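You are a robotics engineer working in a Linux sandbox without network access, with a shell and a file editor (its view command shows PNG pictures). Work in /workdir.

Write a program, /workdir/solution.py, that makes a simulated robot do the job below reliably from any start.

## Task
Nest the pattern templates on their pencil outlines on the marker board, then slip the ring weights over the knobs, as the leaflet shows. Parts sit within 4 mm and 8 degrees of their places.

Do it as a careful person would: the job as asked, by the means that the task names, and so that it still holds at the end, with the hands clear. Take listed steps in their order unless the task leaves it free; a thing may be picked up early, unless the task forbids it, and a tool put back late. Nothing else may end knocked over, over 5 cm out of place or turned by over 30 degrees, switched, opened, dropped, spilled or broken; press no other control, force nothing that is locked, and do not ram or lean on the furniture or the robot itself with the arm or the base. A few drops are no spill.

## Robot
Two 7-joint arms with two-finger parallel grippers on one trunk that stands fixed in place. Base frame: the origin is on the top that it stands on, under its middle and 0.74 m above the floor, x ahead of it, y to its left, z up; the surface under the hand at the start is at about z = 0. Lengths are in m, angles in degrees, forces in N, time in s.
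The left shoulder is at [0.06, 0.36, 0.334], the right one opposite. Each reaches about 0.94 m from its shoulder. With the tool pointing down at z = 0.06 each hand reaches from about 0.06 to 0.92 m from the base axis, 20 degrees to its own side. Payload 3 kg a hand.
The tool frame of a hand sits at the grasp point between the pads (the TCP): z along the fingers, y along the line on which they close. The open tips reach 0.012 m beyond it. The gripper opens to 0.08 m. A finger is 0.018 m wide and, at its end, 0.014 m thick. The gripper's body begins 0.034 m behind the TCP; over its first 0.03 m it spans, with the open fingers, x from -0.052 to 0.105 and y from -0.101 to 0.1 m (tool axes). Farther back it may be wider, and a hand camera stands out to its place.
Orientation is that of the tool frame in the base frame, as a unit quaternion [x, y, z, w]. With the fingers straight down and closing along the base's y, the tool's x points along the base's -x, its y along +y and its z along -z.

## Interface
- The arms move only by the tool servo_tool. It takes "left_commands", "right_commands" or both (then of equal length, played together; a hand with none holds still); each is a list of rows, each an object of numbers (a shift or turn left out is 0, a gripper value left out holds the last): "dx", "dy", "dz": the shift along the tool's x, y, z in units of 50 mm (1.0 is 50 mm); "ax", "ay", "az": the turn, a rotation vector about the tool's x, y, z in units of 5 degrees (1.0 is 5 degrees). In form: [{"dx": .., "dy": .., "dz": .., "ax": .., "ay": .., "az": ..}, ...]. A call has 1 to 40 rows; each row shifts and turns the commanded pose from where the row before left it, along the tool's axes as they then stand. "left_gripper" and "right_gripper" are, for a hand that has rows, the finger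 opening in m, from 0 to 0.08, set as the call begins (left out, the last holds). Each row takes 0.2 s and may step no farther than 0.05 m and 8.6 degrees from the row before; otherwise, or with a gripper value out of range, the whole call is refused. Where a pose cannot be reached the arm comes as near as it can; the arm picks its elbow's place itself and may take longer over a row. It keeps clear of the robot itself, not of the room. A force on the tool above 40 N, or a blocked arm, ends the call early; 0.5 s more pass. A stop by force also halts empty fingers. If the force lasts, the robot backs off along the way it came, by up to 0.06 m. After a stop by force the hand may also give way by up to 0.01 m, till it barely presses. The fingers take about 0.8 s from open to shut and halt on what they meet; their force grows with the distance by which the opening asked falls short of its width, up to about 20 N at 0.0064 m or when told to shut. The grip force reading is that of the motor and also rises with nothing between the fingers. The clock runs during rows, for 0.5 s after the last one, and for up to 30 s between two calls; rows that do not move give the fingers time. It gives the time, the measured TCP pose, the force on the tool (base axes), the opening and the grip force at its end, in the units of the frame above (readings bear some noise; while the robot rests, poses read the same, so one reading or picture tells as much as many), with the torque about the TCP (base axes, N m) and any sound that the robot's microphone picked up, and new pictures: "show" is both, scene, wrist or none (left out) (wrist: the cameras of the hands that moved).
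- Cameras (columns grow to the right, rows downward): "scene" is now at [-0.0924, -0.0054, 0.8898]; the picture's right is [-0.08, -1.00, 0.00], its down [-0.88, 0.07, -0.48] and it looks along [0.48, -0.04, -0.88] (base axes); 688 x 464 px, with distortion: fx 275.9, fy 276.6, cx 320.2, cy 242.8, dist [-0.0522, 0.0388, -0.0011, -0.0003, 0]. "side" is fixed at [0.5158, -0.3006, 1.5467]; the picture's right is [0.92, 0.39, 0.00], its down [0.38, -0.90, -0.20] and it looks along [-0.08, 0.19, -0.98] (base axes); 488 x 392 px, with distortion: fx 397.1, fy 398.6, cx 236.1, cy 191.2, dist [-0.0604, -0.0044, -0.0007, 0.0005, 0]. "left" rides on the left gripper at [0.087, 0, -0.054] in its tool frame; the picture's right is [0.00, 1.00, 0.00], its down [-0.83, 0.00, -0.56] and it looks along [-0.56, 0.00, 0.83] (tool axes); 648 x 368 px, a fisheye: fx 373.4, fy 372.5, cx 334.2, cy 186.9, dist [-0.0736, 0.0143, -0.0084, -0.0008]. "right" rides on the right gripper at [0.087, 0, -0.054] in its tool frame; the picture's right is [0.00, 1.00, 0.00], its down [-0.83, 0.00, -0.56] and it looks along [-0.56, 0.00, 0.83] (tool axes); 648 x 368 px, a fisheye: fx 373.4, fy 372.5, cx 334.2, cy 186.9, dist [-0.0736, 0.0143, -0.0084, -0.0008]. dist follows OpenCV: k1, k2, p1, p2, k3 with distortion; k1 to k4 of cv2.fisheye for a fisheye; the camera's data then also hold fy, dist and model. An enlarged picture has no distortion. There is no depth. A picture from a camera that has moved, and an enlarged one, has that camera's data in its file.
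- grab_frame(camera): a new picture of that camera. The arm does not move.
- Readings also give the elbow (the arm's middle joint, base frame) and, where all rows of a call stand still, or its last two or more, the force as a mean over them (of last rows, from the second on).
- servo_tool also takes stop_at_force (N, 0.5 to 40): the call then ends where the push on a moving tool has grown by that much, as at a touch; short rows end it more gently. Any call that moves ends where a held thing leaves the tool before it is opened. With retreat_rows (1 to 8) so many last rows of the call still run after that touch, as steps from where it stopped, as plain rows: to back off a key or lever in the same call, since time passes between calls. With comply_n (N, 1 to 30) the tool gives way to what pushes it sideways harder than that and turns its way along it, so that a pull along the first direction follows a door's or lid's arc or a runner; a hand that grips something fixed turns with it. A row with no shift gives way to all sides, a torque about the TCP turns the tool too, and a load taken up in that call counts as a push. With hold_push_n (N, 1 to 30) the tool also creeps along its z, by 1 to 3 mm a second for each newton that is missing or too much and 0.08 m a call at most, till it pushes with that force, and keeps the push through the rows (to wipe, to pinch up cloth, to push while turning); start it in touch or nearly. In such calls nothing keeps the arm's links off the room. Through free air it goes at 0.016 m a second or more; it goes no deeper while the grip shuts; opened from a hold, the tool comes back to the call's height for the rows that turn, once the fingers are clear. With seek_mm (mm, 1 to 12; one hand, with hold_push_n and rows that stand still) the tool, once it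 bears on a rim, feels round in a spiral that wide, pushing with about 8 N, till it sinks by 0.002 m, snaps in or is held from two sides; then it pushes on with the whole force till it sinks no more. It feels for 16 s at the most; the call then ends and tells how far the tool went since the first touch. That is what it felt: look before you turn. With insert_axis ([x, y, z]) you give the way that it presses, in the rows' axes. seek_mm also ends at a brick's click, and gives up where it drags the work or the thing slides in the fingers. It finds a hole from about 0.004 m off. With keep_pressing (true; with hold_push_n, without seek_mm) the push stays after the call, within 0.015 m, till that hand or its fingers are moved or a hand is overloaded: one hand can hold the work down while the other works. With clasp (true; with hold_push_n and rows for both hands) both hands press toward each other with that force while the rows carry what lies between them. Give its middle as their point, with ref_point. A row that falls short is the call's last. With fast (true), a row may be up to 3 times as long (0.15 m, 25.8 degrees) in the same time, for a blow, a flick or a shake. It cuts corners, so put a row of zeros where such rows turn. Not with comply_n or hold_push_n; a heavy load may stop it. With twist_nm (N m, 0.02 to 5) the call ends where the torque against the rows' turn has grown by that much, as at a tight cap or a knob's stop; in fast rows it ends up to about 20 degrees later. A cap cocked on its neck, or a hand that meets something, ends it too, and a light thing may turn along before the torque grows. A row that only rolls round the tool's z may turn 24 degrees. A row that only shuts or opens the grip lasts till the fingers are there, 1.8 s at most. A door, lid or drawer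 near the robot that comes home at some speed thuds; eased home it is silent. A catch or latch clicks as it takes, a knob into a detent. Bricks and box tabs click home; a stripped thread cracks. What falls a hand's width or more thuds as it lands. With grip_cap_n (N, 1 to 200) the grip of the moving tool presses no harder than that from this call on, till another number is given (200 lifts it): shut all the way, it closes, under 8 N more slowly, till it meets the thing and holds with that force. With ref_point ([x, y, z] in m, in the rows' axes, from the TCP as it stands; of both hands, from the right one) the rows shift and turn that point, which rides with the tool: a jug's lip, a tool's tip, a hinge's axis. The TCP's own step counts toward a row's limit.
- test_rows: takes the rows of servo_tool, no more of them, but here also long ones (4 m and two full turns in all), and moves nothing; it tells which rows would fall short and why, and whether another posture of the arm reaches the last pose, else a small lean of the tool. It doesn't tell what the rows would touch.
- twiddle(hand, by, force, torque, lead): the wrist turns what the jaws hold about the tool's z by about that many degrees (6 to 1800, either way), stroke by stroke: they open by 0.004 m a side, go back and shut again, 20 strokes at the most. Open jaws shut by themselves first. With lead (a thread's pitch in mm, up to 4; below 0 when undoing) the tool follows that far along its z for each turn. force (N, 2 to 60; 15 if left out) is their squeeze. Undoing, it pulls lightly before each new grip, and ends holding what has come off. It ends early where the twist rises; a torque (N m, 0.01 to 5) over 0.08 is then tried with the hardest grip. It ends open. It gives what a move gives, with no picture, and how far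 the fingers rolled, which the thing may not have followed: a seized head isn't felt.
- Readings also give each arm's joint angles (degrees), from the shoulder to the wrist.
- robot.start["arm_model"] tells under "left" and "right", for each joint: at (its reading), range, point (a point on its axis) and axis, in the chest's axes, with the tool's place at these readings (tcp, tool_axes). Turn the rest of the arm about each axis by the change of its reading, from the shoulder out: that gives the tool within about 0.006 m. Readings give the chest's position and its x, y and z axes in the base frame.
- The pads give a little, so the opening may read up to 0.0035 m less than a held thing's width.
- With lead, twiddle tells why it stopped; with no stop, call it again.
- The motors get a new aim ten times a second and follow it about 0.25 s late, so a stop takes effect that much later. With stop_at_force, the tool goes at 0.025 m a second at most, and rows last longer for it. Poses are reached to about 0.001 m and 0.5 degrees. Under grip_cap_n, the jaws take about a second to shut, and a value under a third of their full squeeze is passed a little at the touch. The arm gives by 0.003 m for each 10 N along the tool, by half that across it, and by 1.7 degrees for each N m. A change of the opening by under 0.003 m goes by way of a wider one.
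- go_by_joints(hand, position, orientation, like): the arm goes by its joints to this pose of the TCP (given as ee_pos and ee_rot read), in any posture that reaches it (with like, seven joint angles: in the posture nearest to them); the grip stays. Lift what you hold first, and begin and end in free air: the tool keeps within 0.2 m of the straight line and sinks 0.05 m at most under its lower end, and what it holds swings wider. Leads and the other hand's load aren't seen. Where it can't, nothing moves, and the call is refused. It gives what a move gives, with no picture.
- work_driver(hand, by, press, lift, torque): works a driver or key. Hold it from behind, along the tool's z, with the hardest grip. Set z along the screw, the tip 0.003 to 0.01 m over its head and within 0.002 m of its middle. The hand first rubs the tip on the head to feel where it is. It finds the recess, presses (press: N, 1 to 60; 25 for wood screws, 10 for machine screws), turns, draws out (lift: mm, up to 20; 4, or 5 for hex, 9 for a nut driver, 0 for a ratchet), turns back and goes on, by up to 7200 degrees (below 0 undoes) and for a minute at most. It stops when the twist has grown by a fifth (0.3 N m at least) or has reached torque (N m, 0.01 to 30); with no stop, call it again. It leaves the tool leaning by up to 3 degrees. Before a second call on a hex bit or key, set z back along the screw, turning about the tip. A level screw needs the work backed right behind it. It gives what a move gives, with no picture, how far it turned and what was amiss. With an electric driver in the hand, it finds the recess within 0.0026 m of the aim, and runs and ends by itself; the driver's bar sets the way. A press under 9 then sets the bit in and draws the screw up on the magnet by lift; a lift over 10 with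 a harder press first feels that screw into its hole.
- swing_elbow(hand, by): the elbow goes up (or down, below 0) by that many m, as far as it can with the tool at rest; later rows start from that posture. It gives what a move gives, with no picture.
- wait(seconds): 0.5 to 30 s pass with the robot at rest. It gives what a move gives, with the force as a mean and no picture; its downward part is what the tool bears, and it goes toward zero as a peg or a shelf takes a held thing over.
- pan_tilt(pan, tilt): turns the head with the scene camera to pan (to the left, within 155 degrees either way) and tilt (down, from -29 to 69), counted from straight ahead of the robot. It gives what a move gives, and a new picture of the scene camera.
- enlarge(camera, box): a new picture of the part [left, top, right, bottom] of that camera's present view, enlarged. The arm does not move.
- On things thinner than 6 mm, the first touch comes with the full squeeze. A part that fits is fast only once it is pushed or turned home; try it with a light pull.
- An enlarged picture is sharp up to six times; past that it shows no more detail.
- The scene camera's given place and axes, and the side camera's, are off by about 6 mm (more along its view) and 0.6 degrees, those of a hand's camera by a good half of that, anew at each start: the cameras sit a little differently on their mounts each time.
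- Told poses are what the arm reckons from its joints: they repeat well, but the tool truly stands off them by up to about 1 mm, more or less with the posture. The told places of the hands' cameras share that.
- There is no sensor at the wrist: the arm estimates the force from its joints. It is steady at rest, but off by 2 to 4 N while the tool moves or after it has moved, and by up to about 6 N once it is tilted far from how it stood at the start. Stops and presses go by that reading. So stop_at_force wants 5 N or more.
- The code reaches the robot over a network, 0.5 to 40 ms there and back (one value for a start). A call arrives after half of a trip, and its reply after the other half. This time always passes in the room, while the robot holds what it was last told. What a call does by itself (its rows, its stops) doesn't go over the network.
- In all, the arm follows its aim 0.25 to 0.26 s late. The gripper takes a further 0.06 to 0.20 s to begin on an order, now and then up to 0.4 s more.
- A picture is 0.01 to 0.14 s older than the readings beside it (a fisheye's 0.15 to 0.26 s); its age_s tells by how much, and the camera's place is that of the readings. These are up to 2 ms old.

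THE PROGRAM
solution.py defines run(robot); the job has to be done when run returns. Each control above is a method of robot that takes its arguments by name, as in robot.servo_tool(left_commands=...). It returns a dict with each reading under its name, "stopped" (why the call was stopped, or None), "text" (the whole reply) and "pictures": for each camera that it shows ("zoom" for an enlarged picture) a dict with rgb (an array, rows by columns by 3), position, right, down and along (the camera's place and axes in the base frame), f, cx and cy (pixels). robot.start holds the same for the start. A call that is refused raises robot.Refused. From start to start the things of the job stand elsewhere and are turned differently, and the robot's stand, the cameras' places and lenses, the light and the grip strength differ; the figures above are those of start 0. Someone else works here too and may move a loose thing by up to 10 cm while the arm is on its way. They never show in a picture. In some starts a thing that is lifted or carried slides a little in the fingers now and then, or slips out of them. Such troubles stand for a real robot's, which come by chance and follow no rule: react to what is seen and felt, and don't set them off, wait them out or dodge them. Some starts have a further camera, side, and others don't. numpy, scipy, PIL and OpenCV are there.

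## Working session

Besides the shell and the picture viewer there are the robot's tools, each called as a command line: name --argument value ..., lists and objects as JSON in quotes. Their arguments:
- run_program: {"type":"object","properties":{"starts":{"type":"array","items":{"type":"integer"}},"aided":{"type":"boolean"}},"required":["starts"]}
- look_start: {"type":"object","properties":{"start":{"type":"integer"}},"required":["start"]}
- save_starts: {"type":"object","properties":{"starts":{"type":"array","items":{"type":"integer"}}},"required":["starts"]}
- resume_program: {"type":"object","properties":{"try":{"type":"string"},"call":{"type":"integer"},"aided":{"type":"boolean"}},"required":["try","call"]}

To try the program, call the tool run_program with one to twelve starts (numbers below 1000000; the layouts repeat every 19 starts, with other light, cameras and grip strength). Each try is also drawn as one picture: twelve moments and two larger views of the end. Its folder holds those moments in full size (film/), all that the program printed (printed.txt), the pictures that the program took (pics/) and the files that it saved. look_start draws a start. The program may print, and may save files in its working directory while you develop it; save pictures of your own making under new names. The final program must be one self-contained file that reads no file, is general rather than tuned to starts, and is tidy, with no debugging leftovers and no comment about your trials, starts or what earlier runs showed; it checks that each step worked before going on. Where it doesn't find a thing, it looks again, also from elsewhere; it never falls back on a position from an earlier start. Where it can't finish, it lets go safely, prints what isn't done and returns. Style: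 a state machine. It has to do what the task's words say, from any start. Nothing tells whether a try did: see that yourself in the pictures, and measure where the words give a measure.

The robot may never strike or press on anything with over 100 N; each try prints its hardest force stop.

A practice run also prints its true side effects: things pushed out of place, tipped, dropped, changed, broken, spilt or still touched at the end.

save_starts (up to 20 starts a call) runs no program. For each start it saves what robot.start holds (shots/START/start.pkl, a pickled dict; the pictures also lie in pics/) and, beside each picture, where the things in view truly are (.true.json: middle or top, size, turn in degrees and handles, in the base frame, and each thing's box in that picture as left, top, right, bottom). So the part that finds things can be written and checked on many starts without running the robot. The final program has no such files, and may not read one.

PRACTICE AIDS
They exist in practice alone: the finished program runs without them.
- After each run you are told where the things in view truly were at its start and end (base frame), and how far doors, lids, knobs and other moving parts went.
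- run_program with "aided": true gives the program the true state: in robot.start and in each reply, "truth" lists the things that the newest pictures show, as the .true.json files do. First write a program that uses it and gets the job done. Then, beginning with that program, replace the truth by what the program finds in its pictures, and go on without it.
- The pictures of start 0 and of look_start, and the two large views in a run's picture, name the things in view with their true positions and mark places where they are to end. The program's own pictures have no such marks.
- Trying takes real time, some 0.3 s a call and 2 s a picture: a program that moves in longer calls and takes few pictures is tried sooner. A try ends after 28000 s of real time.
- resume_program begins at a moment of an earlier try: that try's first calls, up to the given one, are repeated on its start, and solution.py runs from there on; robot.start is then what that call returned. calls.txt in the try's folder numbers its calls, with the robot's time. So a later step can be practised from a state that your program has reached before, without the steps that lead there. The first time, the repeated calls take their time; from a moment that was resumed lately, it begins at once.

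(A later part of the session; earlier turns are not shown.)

```bash
cd /workdir && cat src/b_vision.py
```

```text
# ------------------------------------------------------------------------------------------ vision

CAMERA_ON_TOOL = make_pose(rot(1, -34.2 * DEG) @ rot(2, 90 * DEG), (0.087, 0, -0.054))
MAT_WARMTH, MAT_GREENNESS = -0.07, 0.22


def finger_boxes(width):
    """The fingers and the front of the gripper's body, as ranges of x, y and z in the tool frame."""
    boxes = [((-0.024, 0.024), (-0.103, 0.103), (-0.06, -0.035))]
    for sign in (1, -1):
        for inner, outer, z in ((0, 0.0145, (-0.009, 0.011)), (0.009, 0.021, (-0.018, -0.009)),
                                (0.011, 0.027, (-0.036, -0.018))):
            boxes.append(((-0.0095, 0.0095), (sign * (width / 2 + inner), sign * (width / 2 + outer)), z))
    return boxes


class Camera:
    """A hand camera: its lens, and how it truly sits and tints compared with what is told."""

    def __init__(self, picture):
        self.lens = picture
        self.mount = np.eye(4)
        self.stretch = np.ones(2)
        self.calibrated = False
        self.tint = None

    def box_around(self, points):
        """A box of the fisheye picture whose square enlargement holds these points of the camera's frame."""
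        lens = self.lens
        slopes = np.clip(points[:, :2] / np.maximum(points[:, 2:], 0.01), -1, (1, 0.65))
        middle = np.clip((slopes.min(0) + slopes.max(0)) / 2, (-1, -0.38), (1, 0.38))
        half = max(np.abs(slopes - middle).max(), 0.12)
        middle[0] = np.clip(middle[0], half - 1, 1 - half)
        ends = middle + [(-half, 0), (half, 0)]
        angle = np.arctan(np.linalg.norm(ends, axis=1, keepdims=True))
        bent = angle * (1 + sum(k * angle ** (2 * i + 2) for i, k in enumerate(lens["dist"])))
        columns, rows = (unit(ends) * bent * lens["f"] + (lens["cx"], lens["cy"])).T
        box = (columns[0], rows.mean() - 12, columns[1], rows.mean() + 12)
        return np.clip(box, 0, lens["rgb"].shape[1::-1] * 2).astype(int).tolist()

    def wide_box(self):
        lens = self.lens
        half = np.array([0.78, 0.34]) * lens["f"]
        return [int(v) for sign in (-1, 1) for v in (lens["cx"], lens["cy"]) + sign * half]


class View:
    """An enlarged picture of a hand camera, as layers of warmth, greenness and brightness."""

    def __init__(self, picture, camera, tool_position, finger_width):
        self.camera = camera
        axes = Rotation.from_matrix(np.c_[picture["right"], picture["down"], picture["along"]]).as_matrix()
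        self.tool = make_pose(axes @ CAMERA_ON_TOOL[:3, :3].T, tool_position)
        self.focal, self.centre = picture["f"], np.array([picture["cx"], picture["cy"]])
        middle = (np.array(picture["rgb"].shape[1::-1]) / 2 - self.centre) / self.focal
        self.depth = self.pose[2, 3] / max(-axes[2] @ (*middle, 1), 0.3)
        self.pixel_size = self.depth / self.focal
        red, green, blue = cv2.split(np.log(cv2.GaussianBlur(picture["rgb"].astype(np.float32), (0, 0), 0.7) + 3))
        self.layers = cv2.merge([red - blue, green - (red + blue) / 2, (red + green + blue) / 3])
        if camera.tint is None:
            mat = self.layers[(self.layers[..., 1] > 0.13) & (np.abs(self.layers[..., 0]) < 0.3)]
            if len(mat) < 0.03 * red.size:
                raise Trouble("the table is not in view")
            camera.tint = np.median(mat, 0)[:2] - (MAT_WARMTH, MAT_GREENNESS)
        self.layers[..., :2] -= camera.tint
        self.clear = np.ones(red.shape, np.uint8)
        margin = (0.4 * MM if camera.calibrated else 8 * MM) * np.array([-1, 1])
        for box in finger_boxes(finger_width):
            self.blank(self.clear, apply(self.tool, np.array(list(product(*(np.sort(box) + margin))))))

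    @property
    def pose(self):
        return self.tool @ CAMERA_ON_TOOL @ self.camera.mount

    def local(self, points):
        pose = self.pose
        return (points - pose[:3, 3]) @ pose[:3, :3] * (*self.camera.stretch, 1)

    def project(self, points):
        local = self.local(points)
        return local[..., :2] / np.maximum(local[..., 2:], 5 * MM) * self.focal + self.centre

    def blank(self, mask, points):
        """Clear the part of a mask that a convex body covers."""
        if (self.local(points)[:, 2] > 5 * MM).all():
            cv2.fillConvexPoly(mask, cv2.convexHull(np.round(self.project(points)).astype(np.int32)), 0)

    def sample(self, points, ignore=()):
        """The layers at a grid of points, and which points are in view and not on an ignored body."""
        mask = self.clear.copy()
        for body in ignore:
            self.blank(mask, body)
        pixels = self.project(points).astype(np.float32)
        return (cv2.remap(self.layers, pixels, None, cv2.INTER_LINEAR, borderMode=cv2.BORDER_REPLICATE),
                cv2.remap(mask, pixels, None, cv2.INTER_NEAREST) > 0)

    def onto_level(self, point, z):
        """The point at this height that the camera sees in line with the given one."""
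        eye = self.pose[:3, 3]
        return eye + (point - eye) * (z - eye[2]) / (point[2] - eye[2])


def likeness(colour, layers):
    """How much each sample looks like a colour, from 0 to 1."""
    warmth, greenness = layers[..., 0], layers[..., 1]
    if colour == "blue":
        return ramp(warmth, -0.22, -0.42)
    if colour == "tan":
        return ramp(warmth, 0.25, 0.4) * ramp(warmth, 1.0, 0.85)
    if colour == "orange":
        return ramp(warmth, 0.68, 0.92)
    if colour == "wood":
        return ramp(warmth, 0.15, 0.35)
    if colour == "not green":
        return 1 - likeness("green", layers)
    if colour == "green":
        return ramp(greenness, 0.09, 0.15) * ramp(np.abs(warmth - MAT_WARMTH), 0.28, 0.18)
    return ramp(greenness, 0.16, 0.1) * ramp(np.abs(warmth), 0.38, 0.26)


class TopView:
    """A square of a plane as the views show it from above; columns run along its x, rows along its y."""

    def __init__(self, views, middle, half, cell, plane=np.eye(4), ignore=()):
        steps = np.arange(-round(half / cell), round(half / cell) + 1) * cell
        self.cell, self.plane = cell, plane
        self.points = np.stack(np.meshgrid(middle[0] + steps, middle[1] + steps), -1)
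        self.samples = [view.sample(apply(plane, at_height(self.points, 0)), ignore) for view in views]
        self.seen = np.any([seen for _, seen in self.samples], 0)

    def colour(self, colour):
        maps = []
        for layers, seen in self.samples:
            like, brightness = likeness(colour, layers), np.ascontiguousarray(layers[..., 2])
            if colour == "black":
                brightness = brightness + layers[..., 1] * 2 / 3
                around = cv2.morphologyEx(brightness, cv2.MORPH_CLOSE, np.ones((round(0.07 / self.cell),) * 2))
                like = like * ramp(around - brightness, 0.3, 0.45)
            elif colour == "white":
                mat = np.median(brightness[seen & (likeness("green", layers) > 0.9)])
                like = like * ramp(brightness - mat, 0.25, 0.5)
            maps.append(like * seen)
        return np.max(maps, 0).astype(np.float32)

    def inside(self, outline):
        corners = np.round((outline[:, :2] - self.points[0, 0]) / self.cell * 16).astype(np.int32)
        return cv2.fillPoly(np.zeros(self.seen.shape, np.uint8), [corners], 1, shift=4) > 0

    def disc(self, diameter):
        return cv2.getStructuringElement(cv2.MORPH_ELLIPSE, (round(diameter / self.cell) | 1,) * 2)

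    def blobs(self, mask, least_width):
        """The points of each patch of a mask that is at least so wide."""
        mask = cv2.morphologyEx(mask.astype(np.uint8), cv2.MORPH_OPEN, self.disc(least_width))
        count, labels = cv2.connectedComponents(mask)
        return [self.points[labels == label] for label in range(1, count)]

    def match(self, outline, yaws, bands, allowed=True):
        """The best score and pose for an outline; bands are (map, from, to) by distance outside it."""
        reach = round((np.linalg.norm(outline, axis=1).max() + max(b[2] for b in bands)) / self.cell) + 2
        best = (-np.inf, None)
        for yaw in yaws:
            corners = np.round((outline @ rot(2, yaw)[:2, :2].T / self.cell + reach) * 16).astype(np.int32)
            shape = cv2.fillPoly(np.zeros((2 * reach + 1,) * 2, np.uint8), [corners], 1, shift=4)
            outside = self.cell * (cv2.distanceTransform(1 - shape, cv2.DIST_L2, 3)
                                   - cv2.distanceTransform(shape, cv2.DIST_L2, 3) + shape)
            score = 0
            for layer, low, high in bands:
                band = ((outside >= low) & (outside <= high)).astype(np.float32)
                score = score + cv2.filter2D(layer, -1, band / band.sum(), borderType=cv2.BORDER_CONSTANT)
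            score = np.where(allowed, score, -np.inf)
            peak = np.unravel_index(np.argmax(score), score.shape)
            if score[peak] > best[0]:
                best = (float(score[peak]), self.plane @ flat_pose(*self.points[peak], 0, yaw))
        return best


def solve(residuals, spreads, scale, guess=0.0):
    """Robust least squares for a change whose terms are expected to stay within their spreads."""
    change, spreads = np.zeros(len(spreads)) + guess, np.maximum(spreads, 1e-7)
    for _ in range(4):
        error = residuals(change)
        slopes = np.stack([residuals(change + step) - error for step in np.eye(len(change)) * 1e-6], 1) / 1e-6
        weights = 1 / (1 + (error / scale) ** 2) ** 2 / max(scale, 0.8 * MM) ** 2
        change -= np.linalg.solve(slopes.T * weights @ slopes + np.diag(spreads ** -2.0),
                                  slopes.T @ (weights * error) + change / spreads ** 2)
    return change


@dataclass
class Sighting:
    """Points of a model, each seen in a plane through the camera, and how many were looked for."""
    points: np.ndarray
    planes: np.ndarray
    sought: int

    def __add__(self, other):
        return Sighting(np.vstack([self.points, other.points]), np.vstack([self.planes, other.planes]),
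                        self.sought + other.sought)

    def errors(self, view, pose):
        return np.sum(view.local(apply(pose, self.points)) * self.planes, 1)

    def support(self, view, pose):
        """The share of the points in view that were seen where this pose puts them."""
        tolerance = max(0.6 * MM, 1.2 * view.pixel_size)
        return np.sum(np.abs(self.errors(view, pose)) < tolerance) / max(self.sought, 16)


class Scan:
    """Profiles of a view across the edges of a model."""
    BLUR = 2.0

    def __init__(self, view, pose, points, normals, reach, ignore):
        self.view, self.points, self.reach = view, points, reach
        self.step = np.clip(view.pixel_size / 2, 0.12 * MM, 0.5 * MM)
        count = round((reach + 3 * MM) / self.step)
        self.offsets = np.arange(-count, count + 1) * self.step
        self.world, self.across = apply(pose, points), normals @ pose[:3, :2].T
        self.along = np.cross(pose[:3, 2], self.across)
        lines = self.world[:, None] + self.offsets[:, None] * self.across[:, None]
        strips = np.vstack([lines + shift * self.along[:, None] for shift in (-0.6 * MM, 0, 0.6 * MM)])
        layers, seen = view.sample(strips, ignore)
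        self.layers, self.seen = np.mean(np.split(layers, 3), 0), np.all(np.split(seen, 3), 0)
        self.smooth = gaussian_filter1d(self.layers, self.BLUR, axis=1)
        self.slope = gaussian_filter1d(self.layers, self.BLUR, axis=1, order=1) * 3.5 * self.BLUR

    def contrast(self, darkening):
        """The strength of the edge at each sample; a step to a darker shade counts only where asked."""
        warmth, greenness, shade = np.moveaxis(self.slope, -1, 0)
        return np.sqrt(warmth ** 2 + 2 * greenness ** 2 + 0.5 * shade ** 2 * (np.reshape(darkening, (-1, 1)) | (shade > 0)))

    def sighting(self, response, least, plates):
        """Take each profile's strongest peak of the response, the nearer the better."""
        rows = np.arange(len(response))
        wanted = self.seen[:, np.abs(self.offsets) < MM].all(1)
        wanted &= self.view.local(self.world)[:, 2] < 1.6 * self.view.depth
        wanted[wanted] = ~behind(self.view, self.world[wanted], plates)
        peaks = (response >= np.roll(response, 1, 1)) & (response >= np.roll(response, -1, 1)) & self.seen
        merit = response * peaks * np.maximum(1 - (self.offsets / self.reach) ** 2, 0) * (response > least)
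        best = np.clip(np.argmax(merit, 1), 1, len(self.offsets) - 2)
        before, top, after = (response[rows, best + i] for i in (-1, 0, 1))
        offset = self.offsets[best] + self.step * (after - before) / np.maximum(4 * top - 2 * (before + after), 1e-6)
        found = self.world + offset[:, None] * self.across
        planes = unit(np.cross(self.view.local(found), self.view.local(found + self.along * MM)))
        good = wanted & (merit[rows, best] > 0)
        return Sighting(self.points[good], planes[good], int(wanted.sum()))


def inward(profiles, samples=6):
    """For each sample of the profiles, the value that lies so many samples farther in."""
    return np.roll(profiles, samples, 1)


def behind(view, points, plates):
    """Which points the camera cannot see for one of these level plates."""
    eye, hidden = view.pose[:3, 3], np.zeros(len(points), bool)
    for plate in plates:
        share = (plate[:, 2].mean() - points[:, 2]) / (eye[2] - points[:, 2])
        crossing = (points + share[:, None] * (eye - points))[:, :2]
        near = (share > 0) & (np.abs(crossing - plate[:, :2].mean(0)) < np.ptp(plate[:, :2], axis=0)).all(1)
        hidden[near] |= distance_outside(plate[:, :2], crossing[near]) < 0.6 * MM
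    return hidden


def edge_points(view, pose, outline):
    """Points along an outline, the normals there, and how wide a wall of unit height looks from the camera."""
    points, normals = border_points(outline, np.clip(np.ptp(outline) / 36, MM, 6 * MM))
    eye = np.linalg.solve(pose, view.pose)[:3, 3]
    return points, normals, np.sum((eye[:2] - points) * normals, 1) / eye[2]


def sight_rim(view, pose, outline, height, colour, reach, plates=(), ignore=()):
    """Find the silhouette of a frame or tray: the foot of the walls in view, the top of the others."""
    points, normals, walls = edge_points(view, pose, outline)
    scan = Scan(view, pose, np.c_[points, height * (walls < 0)], normals, reach, ignore)
    like = likeness(colour, scan.smooth)
    return scan.sighting(scan.contrast(walls < 0) * inward(like) * (1 - 0.6 * inward(like, -6)), 0.07, plates)


def sight_part(view, pose, part, reach, plates, ignore):
    """Find a part's edges: its shade darkens where its top face ends, its hue changes at its silhouette."""
    kind = part.kind
    points, normals, walls = edge_points(view, pose @ part.pose, kind.outline)
    top, rim = (Scan(view, pose, apply(part.pose, np.c_[points, kind.thickness * up]), normals @ part.pose[:2, :2].T,
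                     reach, ignore) for up in (np.ones(len(points)), walls < 0))
    within = (top.offsets < -MM) & top.seen & (likeness(kind.colour, top.smooth) > 0.5)
    if not within.any():
        return top.sighting(0.0 * within, 1, plates)
    paint = np.median(top.smooth[within], 0)
    spread = np.array([0.12 + 0.2 * abs(paint[0]), 0.07 + 0.03 * abs(paint[0]), 0.8 if kind.colour == "orange" else 0.5])
    face = ramp(np.linalg.norm((top.smooth - paint) / spread, axis=-1), 1.3, 0.7)
    top_hue, rim_hue = (ramp(np.linalg.norm(((scan.smooth - paint) / spread)[..., :2], axis=-1), 1.5, 0.7)
                        for scan in (top, rim))
    if kind.colour == "black":
        rim_hue = np.maximum(rim_hue, ramp(rim.smooth[..., 2] - paint[2], 0.4, 0.1))
    wide_wall = ramp(walls * kind.thickness / top.step, 3, 8)[:, None]
    response = (np.maximum(-top.slope[..., 2], 0) * (1 - wide_wall * (1 - inward(top_hue, -4)))
                + 0.7 * rim.contrast(False) * inward(rim_hue) * (1 - 0.5 * inward(rim_hue, -6)))
    return top.sighting(response * np.minimum(inward(face), inward(face, round(2.5 * MM / top.step))), 0.04, plates)


class Pencil:
    """The pencil outlines: points on them, and how far the next line runs beside each."""

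    def __init__(self):
        outlines = [Part(slot.kind, slot.pose).plate(0)[:, :2] for slot in leaflet_slots() if slot.kind is not RING]
        rows = []
        for outline in outlines:
            points, normals = border_points(outline, 5 * MM)
            gap = np.min([distance_outside(other, points) for other in outlines if other is not outline], 0)
            plain = ((gap < 3 * MM) | (gap > 5 * MM)) & (distance_outside(BOARD_INSIDE, points) < -8 * MM)
            rows.append(np.c_[points, normals, gap][plain])
        rows = np.vstack(rows)
        self.points, self.normals, self.gaps = at_height(rows[:, :2], PAPER_Z), rows[:, 2:4], rows[:, 4]

    def sight(self, view, pose, reach, plates, ignore):
        scan = Scan(view, pose, self.points, self.normals, reach, ignore)
        blur = 2.0
        dark = np.maximum(gaussian_filter1d(scan.layers[..., 2], blur, axis=1, order=2), 0) * 3 * blur ** 2
        dark *= likeness("white", scan.layers)
        beside = np.array([np.interp(scan.offsets + gap * (gap < 3 * MM), scan.offsets, row)
                           for row, gap in zip(dark, self.gaps)])
        return scan.sighting(np.sqrt(dark * beside), 0.04, plates)


def track(view, start, sight, spreads, reaches):
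    """Refine a pose by its edges, sought within shrinking reaches; gives the pose and its support."""
    change = np.zeros(6)
    for reach in reaches:
        sighting = sight(start @ nudge(change), reach)
        if len(sighting.points) < 6:
            return start, 0.0
        change = solve(lambda c: sighting.errors(view, start @ nudge(c)), spreads, reach / 2.5, change)
    return start @ nudge(change), sighting.support(view, start @ nudge(change))


# How far a pose may be from its guess, along and about its x, y and z; and the reaches to seek its edges in.
LEVEL = (0.02, 0.02, 0, 0, 0, 20 * DEG)
NEARLY_LEVEL = (0.02, 0.02, 0.01, 0.4 * DEG, 0.4 * DEG, 20 * DEG)
STEADY = (2 * MM, 2 * MM, 0.4 * MM, 0.2 * DEG, 0.2 * DEG, 2 * DEG)
PROPPED = (6 * MM, 6 * MM, 5 * MM, 14 * DEG, 14 * DEG, 12 * DEG)
GRIPPED = (0.6 * MM, 0.15 * MM, 0.2 * MM, 0.1 * DEG, 0.2 * DEG, 2 * DEG)
SLID = (3 * MM, 0.3 * MM, 4 * MM, 0.2 * DEG, 12 * DEG, 20 * DEG)
ROUGH = millimetres(18, 12, 8, 5, 3, 2, 1.2)
COARSE, FINE = ROUGH[2:], ROUGH[4:]


def best_of(results):
    return max(results, key=lambda result: result[1])


def pivot_of(view, part, spreads):
    """The frame on a part that the spreads are taken in; if it is held, y runs from finger to finger."""
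    tool = np.linalg.solve(part.pose, view.tool)
    return flat_pose(0, 0, tool[2, 3], np.arctan2(-tool[0, 1], tool[1, 1])) if spreads in (GRIPPED, SLID) else np.eye(4)


def track_part(view, part, spreads, reaches, others=()):
    """Refine the pose of a part among others; gives the pose and its support."""
    kind, pivot = part.kind, pivot_of(view, part, spreads)
    plates = [other.plate() for other in others if other.kind is not RING]
    handles, model = [other.handle() for other in others], Part(kind, np.linalg.inv(pivot))

    def sight(pose, reach):
        own = [] if kind is RING else [Part(kind, pose @ model.pose).handle()]
        return sight_part(view, pose, model, reach, plates, handles + own)

    pose, support = track(view, part.pose @ pivot, sight, np.array(spreads) * (1, 1, 1, 1, 1, kind is not RING), reaches)
    return pose @ model.pose, support


def face_share(view, part, others=()):
    """How much of what is in view of a part's top face has the part's colour."""
    kind = part.kind
    border = border_points(kind.outline, 4 * MM)[0]
    points = apply(part.pose, at_height(np.vstack([0.85 * border, 0.6 * border]), kind.thickness))
    layers, seen = view.sample(points[None], [other.handle() for other in [*others, part][:len(others) + (kind is not RING)]])
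    seen = seen[0] & ~behind(view, points, [other.plate() for other in others])
    return np.sum(likeness(kind.colour, layers[0, seen]) > 0.3) / max(seen.sum(), 1)


def seek_part(view, part, spreads, others=()):
    """Find a part that is too far off for its edges to be tracked: the best of many guesses are varied again and again."""
    kind, pivot, random = part.kind, pivot_of(view, part, spreads), np.random.default_rng(0)
    points, normals = border_points(kind.outline[::1 + len(kind.outline) // 20], np.ptp(kind.outline) / 14)
    results = []
    for breadth in (0.4, 0.7, 1.0, 1.5):
        changes = random.normal(0, spreads, (1500, 6)) * breadth
        for band in millimetres(4, 3, 2.5, 2, 1.5, 1):
            poses = part.pose @ pivot @ nudge(changes) @ np.linalg.inv(pivot)
            hidden = (np.linalg.inv(poses) @ view.pose[:, 3])[:, :2] @ normals.T < np.sum(points * normals, 1)
            inner, seen = view.sample(apply(poses, at_height(points - band * normals, kind.thickness)))
            outer, also_seen = view.sample(apply(poses, at_height(points + band * normals, 0))
                                           + kind.thickness * hidden[..., None] * poses[:, None, :3, 2])
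            edge = ramp(np.linalg.norm((inner - outer) * (1, 2, 0.5), axis=-1), 0.05, 0.25)
            scores = np.where(seen & also_seen, likeness(kind.colour, inner) * edge, 0.4).mean(1)
            order = np.argsort(0.003 * np.sum((changes / spreads) ** 2, 1) - scores)
            scatter = np.minimum(0.6 * band / np.repeat([1, min(kind.radius, 0.04)], 3), np.array(spreads) / 2)
            changes = np.repeat(changes[order[:30]], 30, 0) + random.normal(0, scatter, (900, 6))
        pose, support = track_part(view, Part(kind, poses[order[0]]), spreads, FINE, others)
        results.append((pose, support - 0.03 * breadth))
    return best_of(results)


class Board:
    """The marker board, measured by its frame, its pencil outlines and the templates on them."""

    def __init__(self):
        self.pencil, self.slots, self.pose = Pencil(), leaflet_slots(), None

    def outline(self, scale=1.0):
        return apply(self.pose, at_height(BOARD_OUTSIDE * scale, 0))

    def parts(self, pose):
        return [Part(slot.kind, pose @ slot.seat) for slot in self.slots if slot.seat is not None]

    def target(self, slot):
        """Where to aim a slot's part: a ring round the knob as that stands, a template clear of its neighbours."""
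        plates = [part for part in self.parts(np.eye(4)) if part.kind is not RING]
        if slot.kind is RING:
            shifts = [(plate.pose - slot.pose)[:2, 3] for plate in plates if difference(plate.pose, slot.pose)[0] < 0.01]
            return flat_pose(*sum(shifts, np.zeros(2))) @ slot.pose

        def merit(shift):
            own = Part(slot.kind, slot.pose).plate()[:, :2] + shift
            gaps = [1.5 * MM, -distance_outside(BOARD_INSIDE, own).max()]
            for other in (plate.plate()[:, :2] for plate in plates):
                gaps += [distance_outside(other, own).min(), distance_outside(own, other).min()]
            return min(gaps) - 0.3 * np.linalg.norm(shift)

        return flat_pose(*max(product(np.linspace(-1.2, 1.2, 9) * MM, repeat=2), key=merit)) @ slot.pose

    def sight(self, view, pose, reach, others):
        parts = self.parts(pose) + list(others)
        plates = [part.plate(z) for part in parts for z in (0.5 * MM, None)]
        handles = [part.handle() for part in parts]
        sighting = sight_rim(view, pose, BOARD_OUTSIDE, FRAME_Z, "not green", reach, plates, handles)
        if reach < 9 * MM:
            sighting += self.pencil.sight(view, pose, reach, plates, handles)
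            for part in self.parts(np.eye(4)):
                if part.kind is not RING:
                    sighting += sight_part(view, pose, part, reach, plates[len(plates) - 2 * len(others):], handles)
        return sighting

    def track(self, view, pose, spreads, reaches, others=()):
        return track(view, pose, lambda p, reach: self.sight(view, p, reach, others), spreads, reaches)

    def calibrate(self, views, poses):
        """Fit a camera's mount so that all its views show one level board; gives its pose and the error."""
        camera = views[0].camera
        sightings = [self.pencil.sight(view, pose, 1.2 * MM, (), ()) for view, pose in zip(views, poses)]
        board, mount, stretch = flat_pose(*poses[0][:2, 3], 0, yaw_of(poses[0])), camera.mount, camera.stretch

        def errors(change):
            camera.mount, camera.stretch = mount @ nudge(change), stretch * (1 + change[12:])
            return np.concatenate([s.errors(v, board @ nudge(change[6:12])) for v, s in zip(views, sightings)])

        for scale in millimetres(50, 1, 0.4):
            change = solve(errors, np.r_[[0.01] * 3, [DEG] * 3, LEVEL, 0.003, 0.003], scale)
            error = np.median(np.abs(errors(change)))
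            board, mount, stretch = board @ nudge(change[6:12]), camera.mount, camera.stretch
        return board, error


def find_table(top):
    """The pose of the table's middle, its x toward the far wall, and the table's half size."""
    patches = [blob for blob in top.blobs(top.colour("green") > 0.6, 0.016) if len(blob) * top.cell ** 2 > 0.004]
    if not patches:
        raise Trouble("the table is not in view")
    middle, size, angle = cv2.minAreaRect(np.vstack(patches).astype(np.float32))
    quarters = round(angle / 90)
    return flat_pose(*middle, 0, (angle - 90 * quarters) * DEG), np.roll(size, quarters) / 2


def find_board(top, on_table, begun):
    """The rough pose of the board, bare or with the job begun on it; it may still be half a turn out."""
    covering = np.max([top.colour(colour) for colour in ("white", "wood", "blue")[:3 if begun else 1]], 0)
    bands = [(covering * on_table, -0.1, -0.016), (top.colour("wood") * on_table, -0.01, 0)]
    score, pose = top.match(BOARD_OUTSIDE, np.arange(0, 180, 2) * DEG, bands)
    if score < 1.2:
        raise Trouble("the marker board is not in view")
    return pose


def find_leaflet(views, top, table, free):
    """The pose of the middle of the leaflet's front edge: first by its foot, then by its sloping face."""
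    green = top.colour("green")
    bands = [((top.colour("white") - green) * free, -0.05, 0), (green, 0.002, 0.01)]
    score, foot = top.match(LEAFLET_FOOT * (0.6, 1), yaw_of(table) + np.arange(-30, 31, 1) * DEG, bands)
    if score < 0.5:
        raise Trouble("the leaflet is not in view")
    face = TopView(views, (0, 0), 0.34, 2 * MM, foot @ make_pose(rot(1, -LEAFLET_SLOPE)))
    strip = (face.points[0, :, 0] > 0.012) & (face.points[0, :, 0] < 0.04)
    mat = face.colour("green")[:, strip].mean(1)
    covered = np.convolve(0.5 - mat, np.ones(round(np.ptp(LEAFLET_FOOT[:, 1]) / face.cell) + 1), "same")
    return foot @ flat_pose(0, face.points[covered > covered.max() - 0.5, 0, 1].mean())


def find_trays(views, top, free):
    """The outlines of the trays."""
    trays, rim, floor = [], top.colour("wood"), 1 - top.colour("green")
    for _ in range(2):
        bands = [(floor * free, -0.2, 0), (rim * free, -0.01, 0.002), (-floor * free, 0.008, 0.016)]
        score, pose = top.match(TRAY_OUTSIDE, np.arange(0, 180, 2) * DEG, bands)
        if score < 0.9:
            break
        view = min(views, key=lambda v: np.linalg.norm(v.pose[:2, 3] - pose[:2, 3]))
        outline = TRAY_OUTSIDE
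        for reach in millimetres(14, 5):
            seen = sight_rim(view, pose, outline, TRAY_RIM_Z, "wood", reach)
            change = solve(lambda c: seen.errors(view, pose @ nudge(c) @ np.diag([1 + c[6], 1 + c[7], 1, 1])),
                           np.r_[LEVEL, 0.02, 0.02], reach / 2)
            pose, outline = pose @ nudge(change), outline * (1 + change[6:])
        trays.append(apply(pose, at_height(outline, 0))[:, :2])
        free = free & ~top.inside(trays[-1])
    return trays


def recognise(view, kinds, middle, radius, others=()):
    """The part of one of these kinds that best matches what lies near a point, with its score."""
    cell = 1.5 * MM if max(kind.radius for kind in kinds) > 0.04 else MM
    best = (0.0, None)
    for kind in kinds:
        top = TopView([view], middle, radius + kind.radius + 0.03, cell, flat_pose(0, 0, 3 * MM + kind.thickness))
        taken = np.zeros_like(top.seen)
        for other in others:
            if other.kind.colour == kind.colour:
                taken |= top.inside(other.plate())
        like = top.colour(kind.colour)
        inside = np.where(top.seen, like * np.where(taken, 0.4, 1), 0.4).astype(np.float32)
        around = np.where(top.seen & ~taken, -like, -0.2).astype(np.float32)
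        yaws = np.arange(0, 360 / kind.symmetry - 5, 6) * DEG
        near = np.linalg.norm(top.points - middle[:2], axis=-1) < radius
        bands = [(inside / 2, -0.1, 0), (inside / 2, -5 * MM, 0), (around, 2 * MM, 7 * MM)]
        score, pose = top.match(kind.outline, yaws, bands, near)
        if score > best[0]:
            best = (score, Part(kind, raised(pose, -kind.thickness)))
    return best
```

```bash
cd /workdir && cat src/c_motion.py
```

```text
# ------------------------------------------------------------------------------ the arms, the room

UPPER_ARM, FOREARM, ELBOW_OFFSET = 0.316, 0.384, 0.0825
WRIST_TO_TOOL = np.array([-0.088, 0, 0.207])
JOINT_OFFSETS = {3: (ELBOW_OFFSET, 0, UPPER_ARM), 4: (-ELBOW_OFFSET, 0, FOREARM), 6: WRIST_TO_TOOL}
COLUMN_RADIUS, COLUMN_OFFSET = 0.096, np.array([5 * MM, -7.5 * MM])
SHOULDER_HUBS, HUB_RADIUS = np.array([(0, 0.07, 0), (0, -0.07, 0)]), 0.07
WIDE_OPEN = 0.08
GRIP_GAP, TRAVEL_GAP = 2 * MM, 9 * MM
KNOB_TOP_Z = PAPER_Z + FLAP.height
TOUCH_FORCE = 10


def spheres_along(*rods):
    """Spheres, as rows of x, y, z and radius, that fill rods given by their two ends and radius."""
    return np.vstack([np.linspace((*a, r), (*b, r), 1 + int(np.ceil(np.linalg.norm(np.subtract(a, b)) / r)))
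                      for a, b, r in rods])


def carried(poses, spheres):
    centres = apply(poses, spheres[:, :3])
    return np.concatenate([centres, np.broadcast_to(spheres[:, 3:], centres.shape[:-1] + (1,))], -1)


LINKS = {
    1: spheres_along(((0, 0.04, 0.07), (0, 0, 0.17), 0.06)),
    2: spheres_along(((0, 0, 0.216), (0, 0, 0.256), 0.06), ((0.0825, 0.02, 0.316), (0.0825, 0.06, 0.316), 0.06)),
    3: spheres_along(((0, -0.02, 0), (0, -0.06, 0), 0.06), ((-0.0825, 0, 0.06), (-0.0825, 0, 0.1), 0.062)),
    4: spheres_along(((0, 0, -0.22), (0, 0.04, -0.185), 0.06), ((0, 0.08, -0.13), (0, 0.095, -0.06), 0.042),
                     ((0, 0.055, 0), (0, 0.075, 0), 0.062)),
    5: spheres_along(((0, 0, 0), (-0.04, 0, 0), 0.052), ((-0.08, 0, 0.01), (-0.08, 0, -0.035), 0.055)),
}
HAND_BODY = spheres_along(
    *(((x, -0.092, -0.048), (x, 0.092, -0.048), 0.013) for x in (-0.008, 0.008)),
    ((0, -0.078, -0.072), (0, 0.078, -0.072), 0.028), ((0, -0.075, -0.095), (0, 0.075, -0.095), 0.032),
    ((0, -0.07, -0.13), (0, 0.07, -0.13), 0.037), ((0, 0, -0.13), (0, 0, -0.16), 0.048),
    *(((-0.043, y, -0.061), (-0.043, y, -0.08), 0.013) for y in (-0.007, 0.007)),
    ((0.03, 0, -0.1), (0.08, 0, -0.078), 0.013), ((0.094, -0.002, -0.072), (0.094, 0.002, -0.072), 0.021))
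HAND_BOUNDS = spheres_along(((0.01, -0.03, -0.06), (0.01, 0.03, -0.06), 0.105))


def hand_spheres(width):
    rods = [rod for x, s in product((-0.0055, 0.0055), (-1, 1)) for rod in (
        ((x, s * (width / 2 + 0.004), 0.006), (x, s * (width / 2 + 0.011), 0.006), 0.004),
        ((x, s * (width / 2 + 0.009), -0.002), (x, s * (width / 2 + 0.021), -0.028), 0.006))]
    return np.vstack([HAND_BODY, spheres_along(*rods)])


def part_spheres(kind):
    """Spheres that fill a part's plate."""
    border = border_points(kind.outline[::1 + len(kind.outline) // 20], 9 * MM)[0]
    points = np.vstack([border, 0.7 * border[::2], 0.35 * border[::3]])
    return at_height(at_height(points, 2 * MM), 2 * MM)


def outside_both(a, b):
    """The distance from a body that is the overlap of two, from the distances along their normals."""
    return np.hypot(np.maximum(a, 0), np.maximum(b, 0)) + np.minimum(np.maximum(a, b), 0)


def easiest_route(nodes, effort, free):
    """The nodes that lead from the first to the second by free legs, or None."""
    cleared = set()
    for liking_for_short_legs in np.linspace(1, 5, 500):
        route, before = [1], dijkstra(effort ** liking_for_short_legs, indices=0, return_predecessors=True)[1]
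        while route[0] > 0:
            route.insert(0, before[route[0]])
        if route[0] < 0:
            break
        for a, b in zip(route, route[1:]):
            if (a, b) not in cleared and not free(nodes[a], nodes[b]):
                effort[a, b] = effort[b, a] = np.inf
                break
            cleared.add((a, b))
        else:
            return nodes[route[1:]]
    return None


class Room:
    """What the arms keep clear of. The table stands in a corner, with a side table to its right."""
    CELL, CORNER, SHAPE = 1.5 * MM, np.array([-0.25, -1.0]), (1334, 800)

    def __init__(self, table, half_size, leaflet, trays):
        self.table, self.half_size, self.leaflet, self.trays = table, half_size, leaflet, trays
        self.layers = {}

    def table_outline(self):
        return apply(self.table, at_height(rectangle(*self.half_size), 0))[:, :2]

    def leaflet_corners(self):
        ridge = [(LEAFLET_HEIGHT / np.tan(LEAFLET_SLOPE), y, LEAFLET_HEIGHT) for y in LEAFLET_FOOT[1:3, 1]]
        return apply(self.leaflet, np.vstack([at_height(LEAFLET_FOOT, 0), ridge]))

    def floor(self, board, point, parts=()):
        """The height of the surface under a point."""
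        surfaces = [(part.plate(), part.plate()[:, 2].mean()) for part in parts if part.kind is not RING]
        surfaces += [(apply(board, at_height(BOARD_INSIDE, 0)), PAPER_Z), (apply(board, at_height(BOARD_OUTSIDE, 0)), FRAME_Z)]
        surfaces += [(tray, TRAY_FLOOR_Z) for tray in self.trays]
        return next((z for outline, z in surfaces if distance_outside(outline[:, :2], [point])[0] < 2 * MM), 0.0)

    def furnish(self, board, parts):
        """Map, for each height, the distance to the things on the table that are so high."""
        frame = [apply(board, at_height(outline, 0)) for outline in (BOARD_OUTSIDE, BOARD_INSIDE)]
        shapes = [(frame, FRAME_Z), (frame[:1], PAPER_Z)]
        for tray in self.trays:
            inner = tray + unit(tray.mean(0) - tray) * TRAY_RIM_WIDTH * np.sqrt(2)
            shapes += [([tray, inner], TRAY_RIM_Z), ([tray], TRAY_FLOOR_Z)]
        for part in parts:
            plate, handle = part.plate(), part.handle()
            hull = cv2.convexHull(handle[:, :2].astype(np.float32))[:, 0]
            shapes += [([plate], plate[:, 2].mean()), ([hull], handle[:, 2].max())]
        masks = {}
        for outlines, height in shapes:
            mask = masks.setdefault(round(height, 3), np.ones(self.SHAPE, np.uint8))
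            corners = [np.round((o[:, :2] - self.CORNER) / self.CELL * 16).astype(np.int32) for o in outlines]
            cv2.fillPoly(mask, corners, 0, shift=4)
        self.layers = {z: self.CELL * cv2.distanceTransform(mask, cv2.DIST_L2, 5) for z, mask in masks.items()}

    def fixtures_gap(self, points):
        """The distance from the walls, the side table's things, the leaflet and the camera post."""
        x, y, z = np.moveaxis(apply(np.linalg.inv(self.table), points), -1, 0)
        gaps = [self.half_size[0] - x, self.half_size[1] - y, outside_both(y + self.half_size[1] + 0.04, z - 0.15)]
        x, y, z = np.moveaxis(apply(np.linalg.inv(self.leaflet), points), -1, 0)
        face = np.maximum(z * np.cos(LEAFLET_SLOPE) - x * np.sin(LEAFLET_SLOPE), z - LEAFLET_HEIGHT)
        gaps.append(outside_both(face, np.abs(y) - LEAFLET_FOOT[0, 1]))
        x, y, z = np.moveaxis(points, -1, 0)
        clamp = np.minimum(outside_both(np.abs(x) - 0.08, np.abs(y) - 0.026), np.hypot(x, y) - 0.048)
        gaps += [outside_both(clamp, z - 0.112), np.hypot(np.maximum(x, 0), y) - 0.025]
        return np.min(gaps, 0) - 4 * MM

    def gap(self, spheres, headroom):
        """How far each sphere stays from all things but those that it passes over by the headroom."""
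        points, radii = spheres[..., :3], spheres[..., 3]
        gaps = self.fixtures_gap(points)
        low = points[..., 2] - radii < max(self.layers, default=0) + headroom
        z, lowest = points[low, 2], (points[..., 2] - radii)[low]
        column, row = np.clip(np.round((points[low, :2] - self.CORNER) / self.CELL).astype(int),
                              0, np.array(self.SHAPE[::-1]) - 1).T
        nearest = np.where(lowest < headroom, np.minimum(gaps[low], z), gaps[low])
        for height, distances in self.layers.items():
            distance = np.hypot(distances[row, column], np.maximum(z - height, 0))
            nearest = np.where(lowest < height + headroom, np.minimum(nearest, distance), nearest)
        gaps[low] = nearest
        return gaps - radii


class Arm:
    """One arm: its kinematics, its last readings and its simple moves."""

    def __init__(self, robot, side):
        model = robot.start["arm_model"][side]
        self.robot, self.side = robot, side
        self.shoulder = np.array(robot.start["chest position"]) + model["point"][0]
        self.column = self.shoulder[:2] + COLUMN_OFFSET * (1, np.sign(self.shoulder[1]))
        self.mirror = np.sign(model["axis"][0][2])
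        self.signs = np.where(np.arange(7) % 2, 1, self.mirror)
        self.lowest, self.highest = np.radians(model["range"]).T
        self.camera = Camera(robot.start["pictures"][side])
        self.other = None
        self.load = np.zeros((0, 4))
        self.unreached = []
        self.note(robot.start)
        self.parking, self.commanded = self.posture, self.tool

    def frames(self, postures):
        frames, frame = [], make_pose(np.eye(3), self.shoulder)
        for joint, angles in enumerate((postures * self.signs).T):
            frame = frame @ make_pose(rot(2 - joint % 2, angles), JOINT_OFFSETS.get(joint, (0, 0, 0)))
            frames.append(frame)
        return frames

    def solve(self, tools, rolls, flipped):
        """The joint angles for tool poses, given the last joint and the wrist's side; NaN if there are none."""
        wrist = tools[..., :3, :3] @ rot(2, -rolls * self.mirror)
        reach = tools[..., :3, 3] - wrist @ WRIST_TO_TOOL - self.shoulder
        upper, fore = np.hypot(UPPER_ARM, ELBOW_OFFSET), np.hypot(FOREARM, ELBOW_OFFSET)
        with np.errstate(invalid="ignore", divide="ignore"):
            elbow = (np.arccos((np.sum(reach ** 2, -1) - upper ** 2 - fore ** 2) / (2 * upper * fore))
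                     + np.arctan2(ELBOW_OFFSET, UPPER_ARM) + np.arctan2(ELBOW_OFFSET, FOREARM))
            across = ELBOW_OFFSET * (np.cos(elbow) - 1) - UPPER_ARM * np.sin(elbow)
            along = ELBOW_OFFSET * np.sin(elbow) + UPPER_ARM * np.cos(elbow) + FOREARM
            x, y, z = np.moveaxis(np.einsum("...ji,...j->...i", wrist, reach), -1, 0)
            twist = np.arcsin(-y / across)
            twist = np.where(flipped, np.copysign(np.pi, twist) - twist, twist)
            bend = (np.arctan2(across * np.cos(twist), along) - np.arctan2(x, z) + np.pi / 2) % (2 * np.pi) - np.pi / 2
            ball = wrist @ rot(1, -bend) @ rot(2, -twist) @ rot(1, -elbow)
            way = np.copysign(1, -ball[..., 2, 0])
            angles = (np.arctan2(way * ball[..., 1, 2], way * ball[..., 0, 2]), way * np.arccos(ball[..., 2, 2]),
                      np.arctan2(way * ball[..., 2, 1], -way * ball[..., 2, 0]), elbow, twist, bend, rolls * self.mirror)
        return np.stack(np.broadcast_arrays(*angles), -1) * self.signs

    def strain(self, postures):
        """How awkward postures are; infinite at the limits of the joints."""
        spare = np.minimum(postures - self.lowest, self.highest - postures)
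        strain = np.sum(ramp(spare, 25 * DEG, 3 * DEG) ** 2, -1) + np.abs(postures[..., [2, 4]]) @ (0.7, 0.5)
        strain += 4 * ramp(np.abs(postures[..., 4]), 60 * DEG, 120 * DEG) + 4 * np.sin(postures[..., 1:3]).prod(-1) ** 2
        strain += 3 * ramp(postures[..., 5], 8 * DEG, -15 * DEG)
        for posture in self.unreached:
            strain += 3 * ramp(np.linalg.norm(postures - posture, axis=-1), 45 * DEG, 0)
        return np.where((spare > 3 * DEG).all(-1), strain, np.inf)

    def bodies(self, postures):
        """The spheres of the links, and the poses of the tool."""
        frames = self.frames(postures)
        links = [carried(frames[joint], spheres * (1, self.mirror, 1, 1)) for joint, spheres in LINKS.items()]
        return np.concatenate(links, -2), frames[-1]

    def gaps(self, room, spheres, headroom, own_column=True):
        """How far each sphere stays from the room, the columns and the parked other arm."""
        points, distances = spheres[..., :3], []
        for arm in [self.other, self][:1 + own_column]:
            off_axis = np.linalg.norm(points[..., :2] - arm.column, axis=-1)
            radius = COLUMN_RADIUS + (arm is not self) * np.where(points[..., 2] > 0.2, 0.05, 0.01)
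            distances.append(outside_both(off_axis - radius, points[..., 2] - 0.5))
        links, tool = self.other.bodies(self.other.parking)
        other = np.vstack([links, carried(tool, HAND_BOUNDS)])
        distances.append((cdist(points.reshape(-1, 3), other[:, :3]) - other[:, 3] - 0.02).min(1).reshape(off_axis.shape))
        return np.minimum(room.gap(spheres, headroom), np.min(distances, 0) - spheres[..., 3])

    def link_gaps(self, room, postures):
        """How far each sphere of the links stays from all things, the arm's own shoulder among them."""
        links, forearm = self.bodies(postures)[0], slice(-len(LINKS[4]) - len(LINKS[5]), None)
        gaps = self.gaps(room, links, TRAVEL_GAP, own_column=False)
        hubs = apply(self.frames(postures)[0], SHOULDER_HUBS)
        from_hubs = np.linalg.norm(links[:, forearm, None, :3] - hubs[:, None], axis=-1).min(-1)
        gaps[:, forearm] = np.minimum(gaps[:, forearm], from_hubs - links[:, forearm, 3] - HUB_RADIUS)
        return gaps

    def travel_gaps(self, room, postures):
        """The centres of all spheres of the arm and its load in these postures, and their gaps."""
        links, tools = self.bodies(postures)
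        hand = carried(tools, np.vstack([hand_spheres(self.width), self.load]))
        spheres = np.hstack([hand, links])
        gaps = np.hstack([self.gaps(room, hand, TRAVEL_GAP), self.link_gaps(room, postures)])
        return spheres[..., :3], np.minimum(gaps, spheres[..., 2] - spheres[..., 3] - KNOB_TOP_Z)

    def best_postures(self, room, tools, width, lift=0.0):
        """For each tool pose, the cost of coming down to it by the lift, and the posture to begin in."""
        costs, postures = np.full(len(tools), np.inf), np.zeros((len(tools), 7))
        gaps = np.min([self.gaps(room, carried(raised(tools, height), hand_spheres(width)), GRIP_GAP).min(1)
                       for height in {0.0, lift}], 0)
        toward = np.einsum("nji,nj->ni", tools[:, :3, :3], self.shoulder - tools[:, :3, 3])
        rolls = np.arange(0, 360, 7.5) * DEG - self.mirror * np.arctan2(toward[:, 1], toward[:, 0])[:, None]
        rolls = (rolls - self.lowest[6]) % (2 * np.pi) + self.lowest[6]
        index, roll, flipped = np.nonzero(np.broadcast_to(gaps[:, None, None] > GRIP_GAP, rolls.shape + (2,)))
        down, up = (self.solve(raised(tools[index], height), rolls[index, roll], flipped) for height in (0.0, lift))
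        strain = np.maximum(self.strain(down), self.strain(up))
        keep = (strain < 10) & (np.abs(up - down)[:, 3:].max(1) < 30 * DEG)
        if keep.any():
            index, down, up = index[keep], down[keep], up[keep]
            link_gaps = np.min([self.link_gaps(room, end).min(1) for end in (down, up)], 0)
            cost = strain[keep] + 2 * ramp(gaps[index], 0.02, GRIP_GAP) ** 2 + 3 * ramp(link_gaps, 0.05, 0.01) ** 2
            cost[link_gaps < 0.01] = np.inf
            worst_first = np.argsort(-cost)
            costs[index[worst_first]], postures[index[worst_first]] = cost[worst_first], up[worst_first]
        return costs, postures

    def path(self, room, goal, random):
        """Postures to go through on the way to a posture, each in free reach of the one before."""
        ends = np.array([self.posture, goal])
        (end_points, end_gaps), end_tools = self.travel_gaps(room, ends), self.frames(ends)[-1]

        def free(a, b):
            postures = np.linspace(a, b, 2 + int(np.abs(b - a) @ (0.7, 0.7, 0.5, 0.5, 0.3, 0.3, 0.15) / 0.012))
            tools = self.frames(postures)[-1]
            swerve = np.linalg.norm(tools[:, :3, 3] - np.linspace(*tools[[0, -1], :3, 3], len(tools)), axis=1)
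            tips = (tools[:, 2, :3] @ end_tools[:, 2, :3].T).max(1).min() < np.cos(20 * DEG)
            if swerve.max() > 0.12 or (tips and len(self.load)):
                return False
            points, gaps = self.travel_gaps(room, postures)
            near_end = 1 - ramp(np.linalg.norm(points[:, None] - end_points, axis=-1), 0, 0.1) ** 2
            return (gaps > TRAVEL_GAP - (near_end * np.maximum(TRAVEL_GAP + MM - end_gaps, 0)).max(1)).all()

        if free(*ends):
            return [goal]
        for _ in range(3):
            nodes = np.vstack([ends, self.stopovers(room, ends, random)])
            heights = self.frames(nodes)[-1][:, 2, 3] * (len(self.load) > 0)
            effort = cdist(nodes, nodes, w=(1, 1, 0.6, 1, 0.5, 0.5, 0.3)) + 0.15 + 4 * (heights + heights[:, None])
            route = easiest_route(nodes, effort, free)
            if route is not None:
                return route
        raise Trouble(f"no free way for the {self.side} arm")

    def stopovers(self, room, ends, random, count=200):
        """Free postures between two others, and close to each."""
        tools, shares = self.frames(ends)[-1], random.random((count, 1))
        turns = random.uniform(-np.pi, np.pi, count) * random.choice((0.25, 1), count)
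        vias = make_pose(rot(2, turns) @ tools[np.arange(count) % 2, :3, :3], tools[0, :3, 3] * shares + tools[1, :3, 3] * (1 - shares))
        vias[:, :3, 3] += np.c_[random.normal(0, 0.09, (count, 2)), random.exponential(0.02 if len(self.load) else 0.05, count)]
        vias = np.vstack([vias] + [raised(tools, height) for height in (0.02, 0.07, 0.15, 0.25)])
        costs, postures = self.best_postures(room, vias, self.width)
        jolted = np.repeat(ends, 40, 0) + random.normal(0, 1, (80, 7)) * random.uniform(2, 10, (80, 1)) * DEG
        nodes = np.vstack([postures[np.isfinite(costs)], jolted[np.isfinite(self.strain(jolted))]])
        return nodes[self.travel_gaps(room, nodes)[1].min(1) > TRAVEL_GAP]

    def note(self, reply):
        self.posture = np.radians(reply[self.side + "_joint angles"])
        self.tool = make_pose(Rotation.from_quat(reply[self.side + "_ee_rot"]).as_matrix(), reply[self.side + "_ee_pos"])
        self.width = reply[self.side + "_gripper_width"]

    def note_move(self, reply, goal):
        """Take the readings after a move; tells why it fell short, if it did."""
        self.note(reply)
        distance, angle = difference(self.tool, goal)
        reason = reply["stopped"] or ("out of reach" if distance > 5 * MM or angle > 3 * DEG else None)
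        self.commanded = self.tool if reason or "out of reach" in reply["text"] else goal
        return reason

    def check_arrival(self, reply, goal):
        reason = self.note_move(reply, goal)
        if reason:
            raise Trouble(f"the {self.side} arm did not finish its move ({reason})")

    def go(self, posture, splits=3):
        """Go to a posture by the joints; a way that is refused is tried in halves."""
        goal = self.frames(posture)[-1]
        try:
            reply = self.robot.go_by_joints(hand=self.side, position=goal[:3, 3].tolist(), like=np.degrees(posture).tolist(),
                                            orientation=Rotation.from_matrix(goal[:3, :3]).as_quat().tolist())
        except self.robot.Refused:
            if not splits:
                raise
            for stop in ((self.posture + posture) / 2, posture):
                self.go(stop, splits - 1)
        else:
            self.check_arrival(reply, goal)

    def rows(self, legs):
        """Servo rows in straight lines through poses, each given with the longest step toward it."""
        rows, pose = [], self.commanded
        for goal, step in legs:
            distance, angle = difference(pose, goal)
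            count = int(np.clip(np.ceil(max(distance, 0.15 * angle) / step), 1, 40 // len(legs)))
            turn = Rotation.from_matrix(pose[:3, :3].T @ goal[:3, :3]).as_rotvec() / count
            for done in range(count):
                shift = (goal - pose)[:3, 3] @ pose[:3, :3] @ Rotation.from_rotvec(turn * done).as_matrix() / count
                rows.append(dict(zip(("dx", "dy", "dz", "ax", "ay", "az"), np.r_[shift / 0.05, turn / DEG / 5].tolist())))
            pose = goal
        return {self.side + "_commands": rows}

    def servo(self, *legs, **options):
        self.check_arrival(self.robot.servo_tool(**self.rows(legs), **options), legs[-1][0])

    def touch_down(self, *legs):
        """Go through poses until there is a light touch."""
        self.note_move(self.robot.servo_tool(**self.rows(legs), stop_at_force=TOUCH_FORCE), legs[-1][0])

    def made_good(self, aim, share=1.0):
        """The pose to command for a share of the way to an aim, given how the arm now stands off its command."""
        change = np.linalg.solve(self.tool, aim)
        turn = Rotation.from_rotvec(share * Rotation.from_matrix(change[:3, :3]).as_rotvec())
        return self.commanded @ make_pose(turn.as_matrix(), share * change[:3, 3])

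    def set_fingers(self, width):
        still = {self.side + "_commands": [{"dx": 0.0}] * 3, self.side + "_gripper": float(width)}
        self.note(self.robot.servo_tool(**still))

    def rest(self, seconds=0.5):
        self.note(self.robot.wait(seconds=seconds))

    def look(self, points=None):
        """Come to rest and take an enlarged picture of these points, or a wide one."""
        self.rest()
        camera = self.camera
        box = (camera.wide_box() if points is None else
               camera.box_around(apply(np.linalg.inv(self.tool @ CAMERA_ON_TOOL @ camera.mount), points)))
        return View(self.robot.enlarge(camera=self.side, box=box)["pictures"]["zoom"], camera, self.tool[:3, 3], self.width)
```

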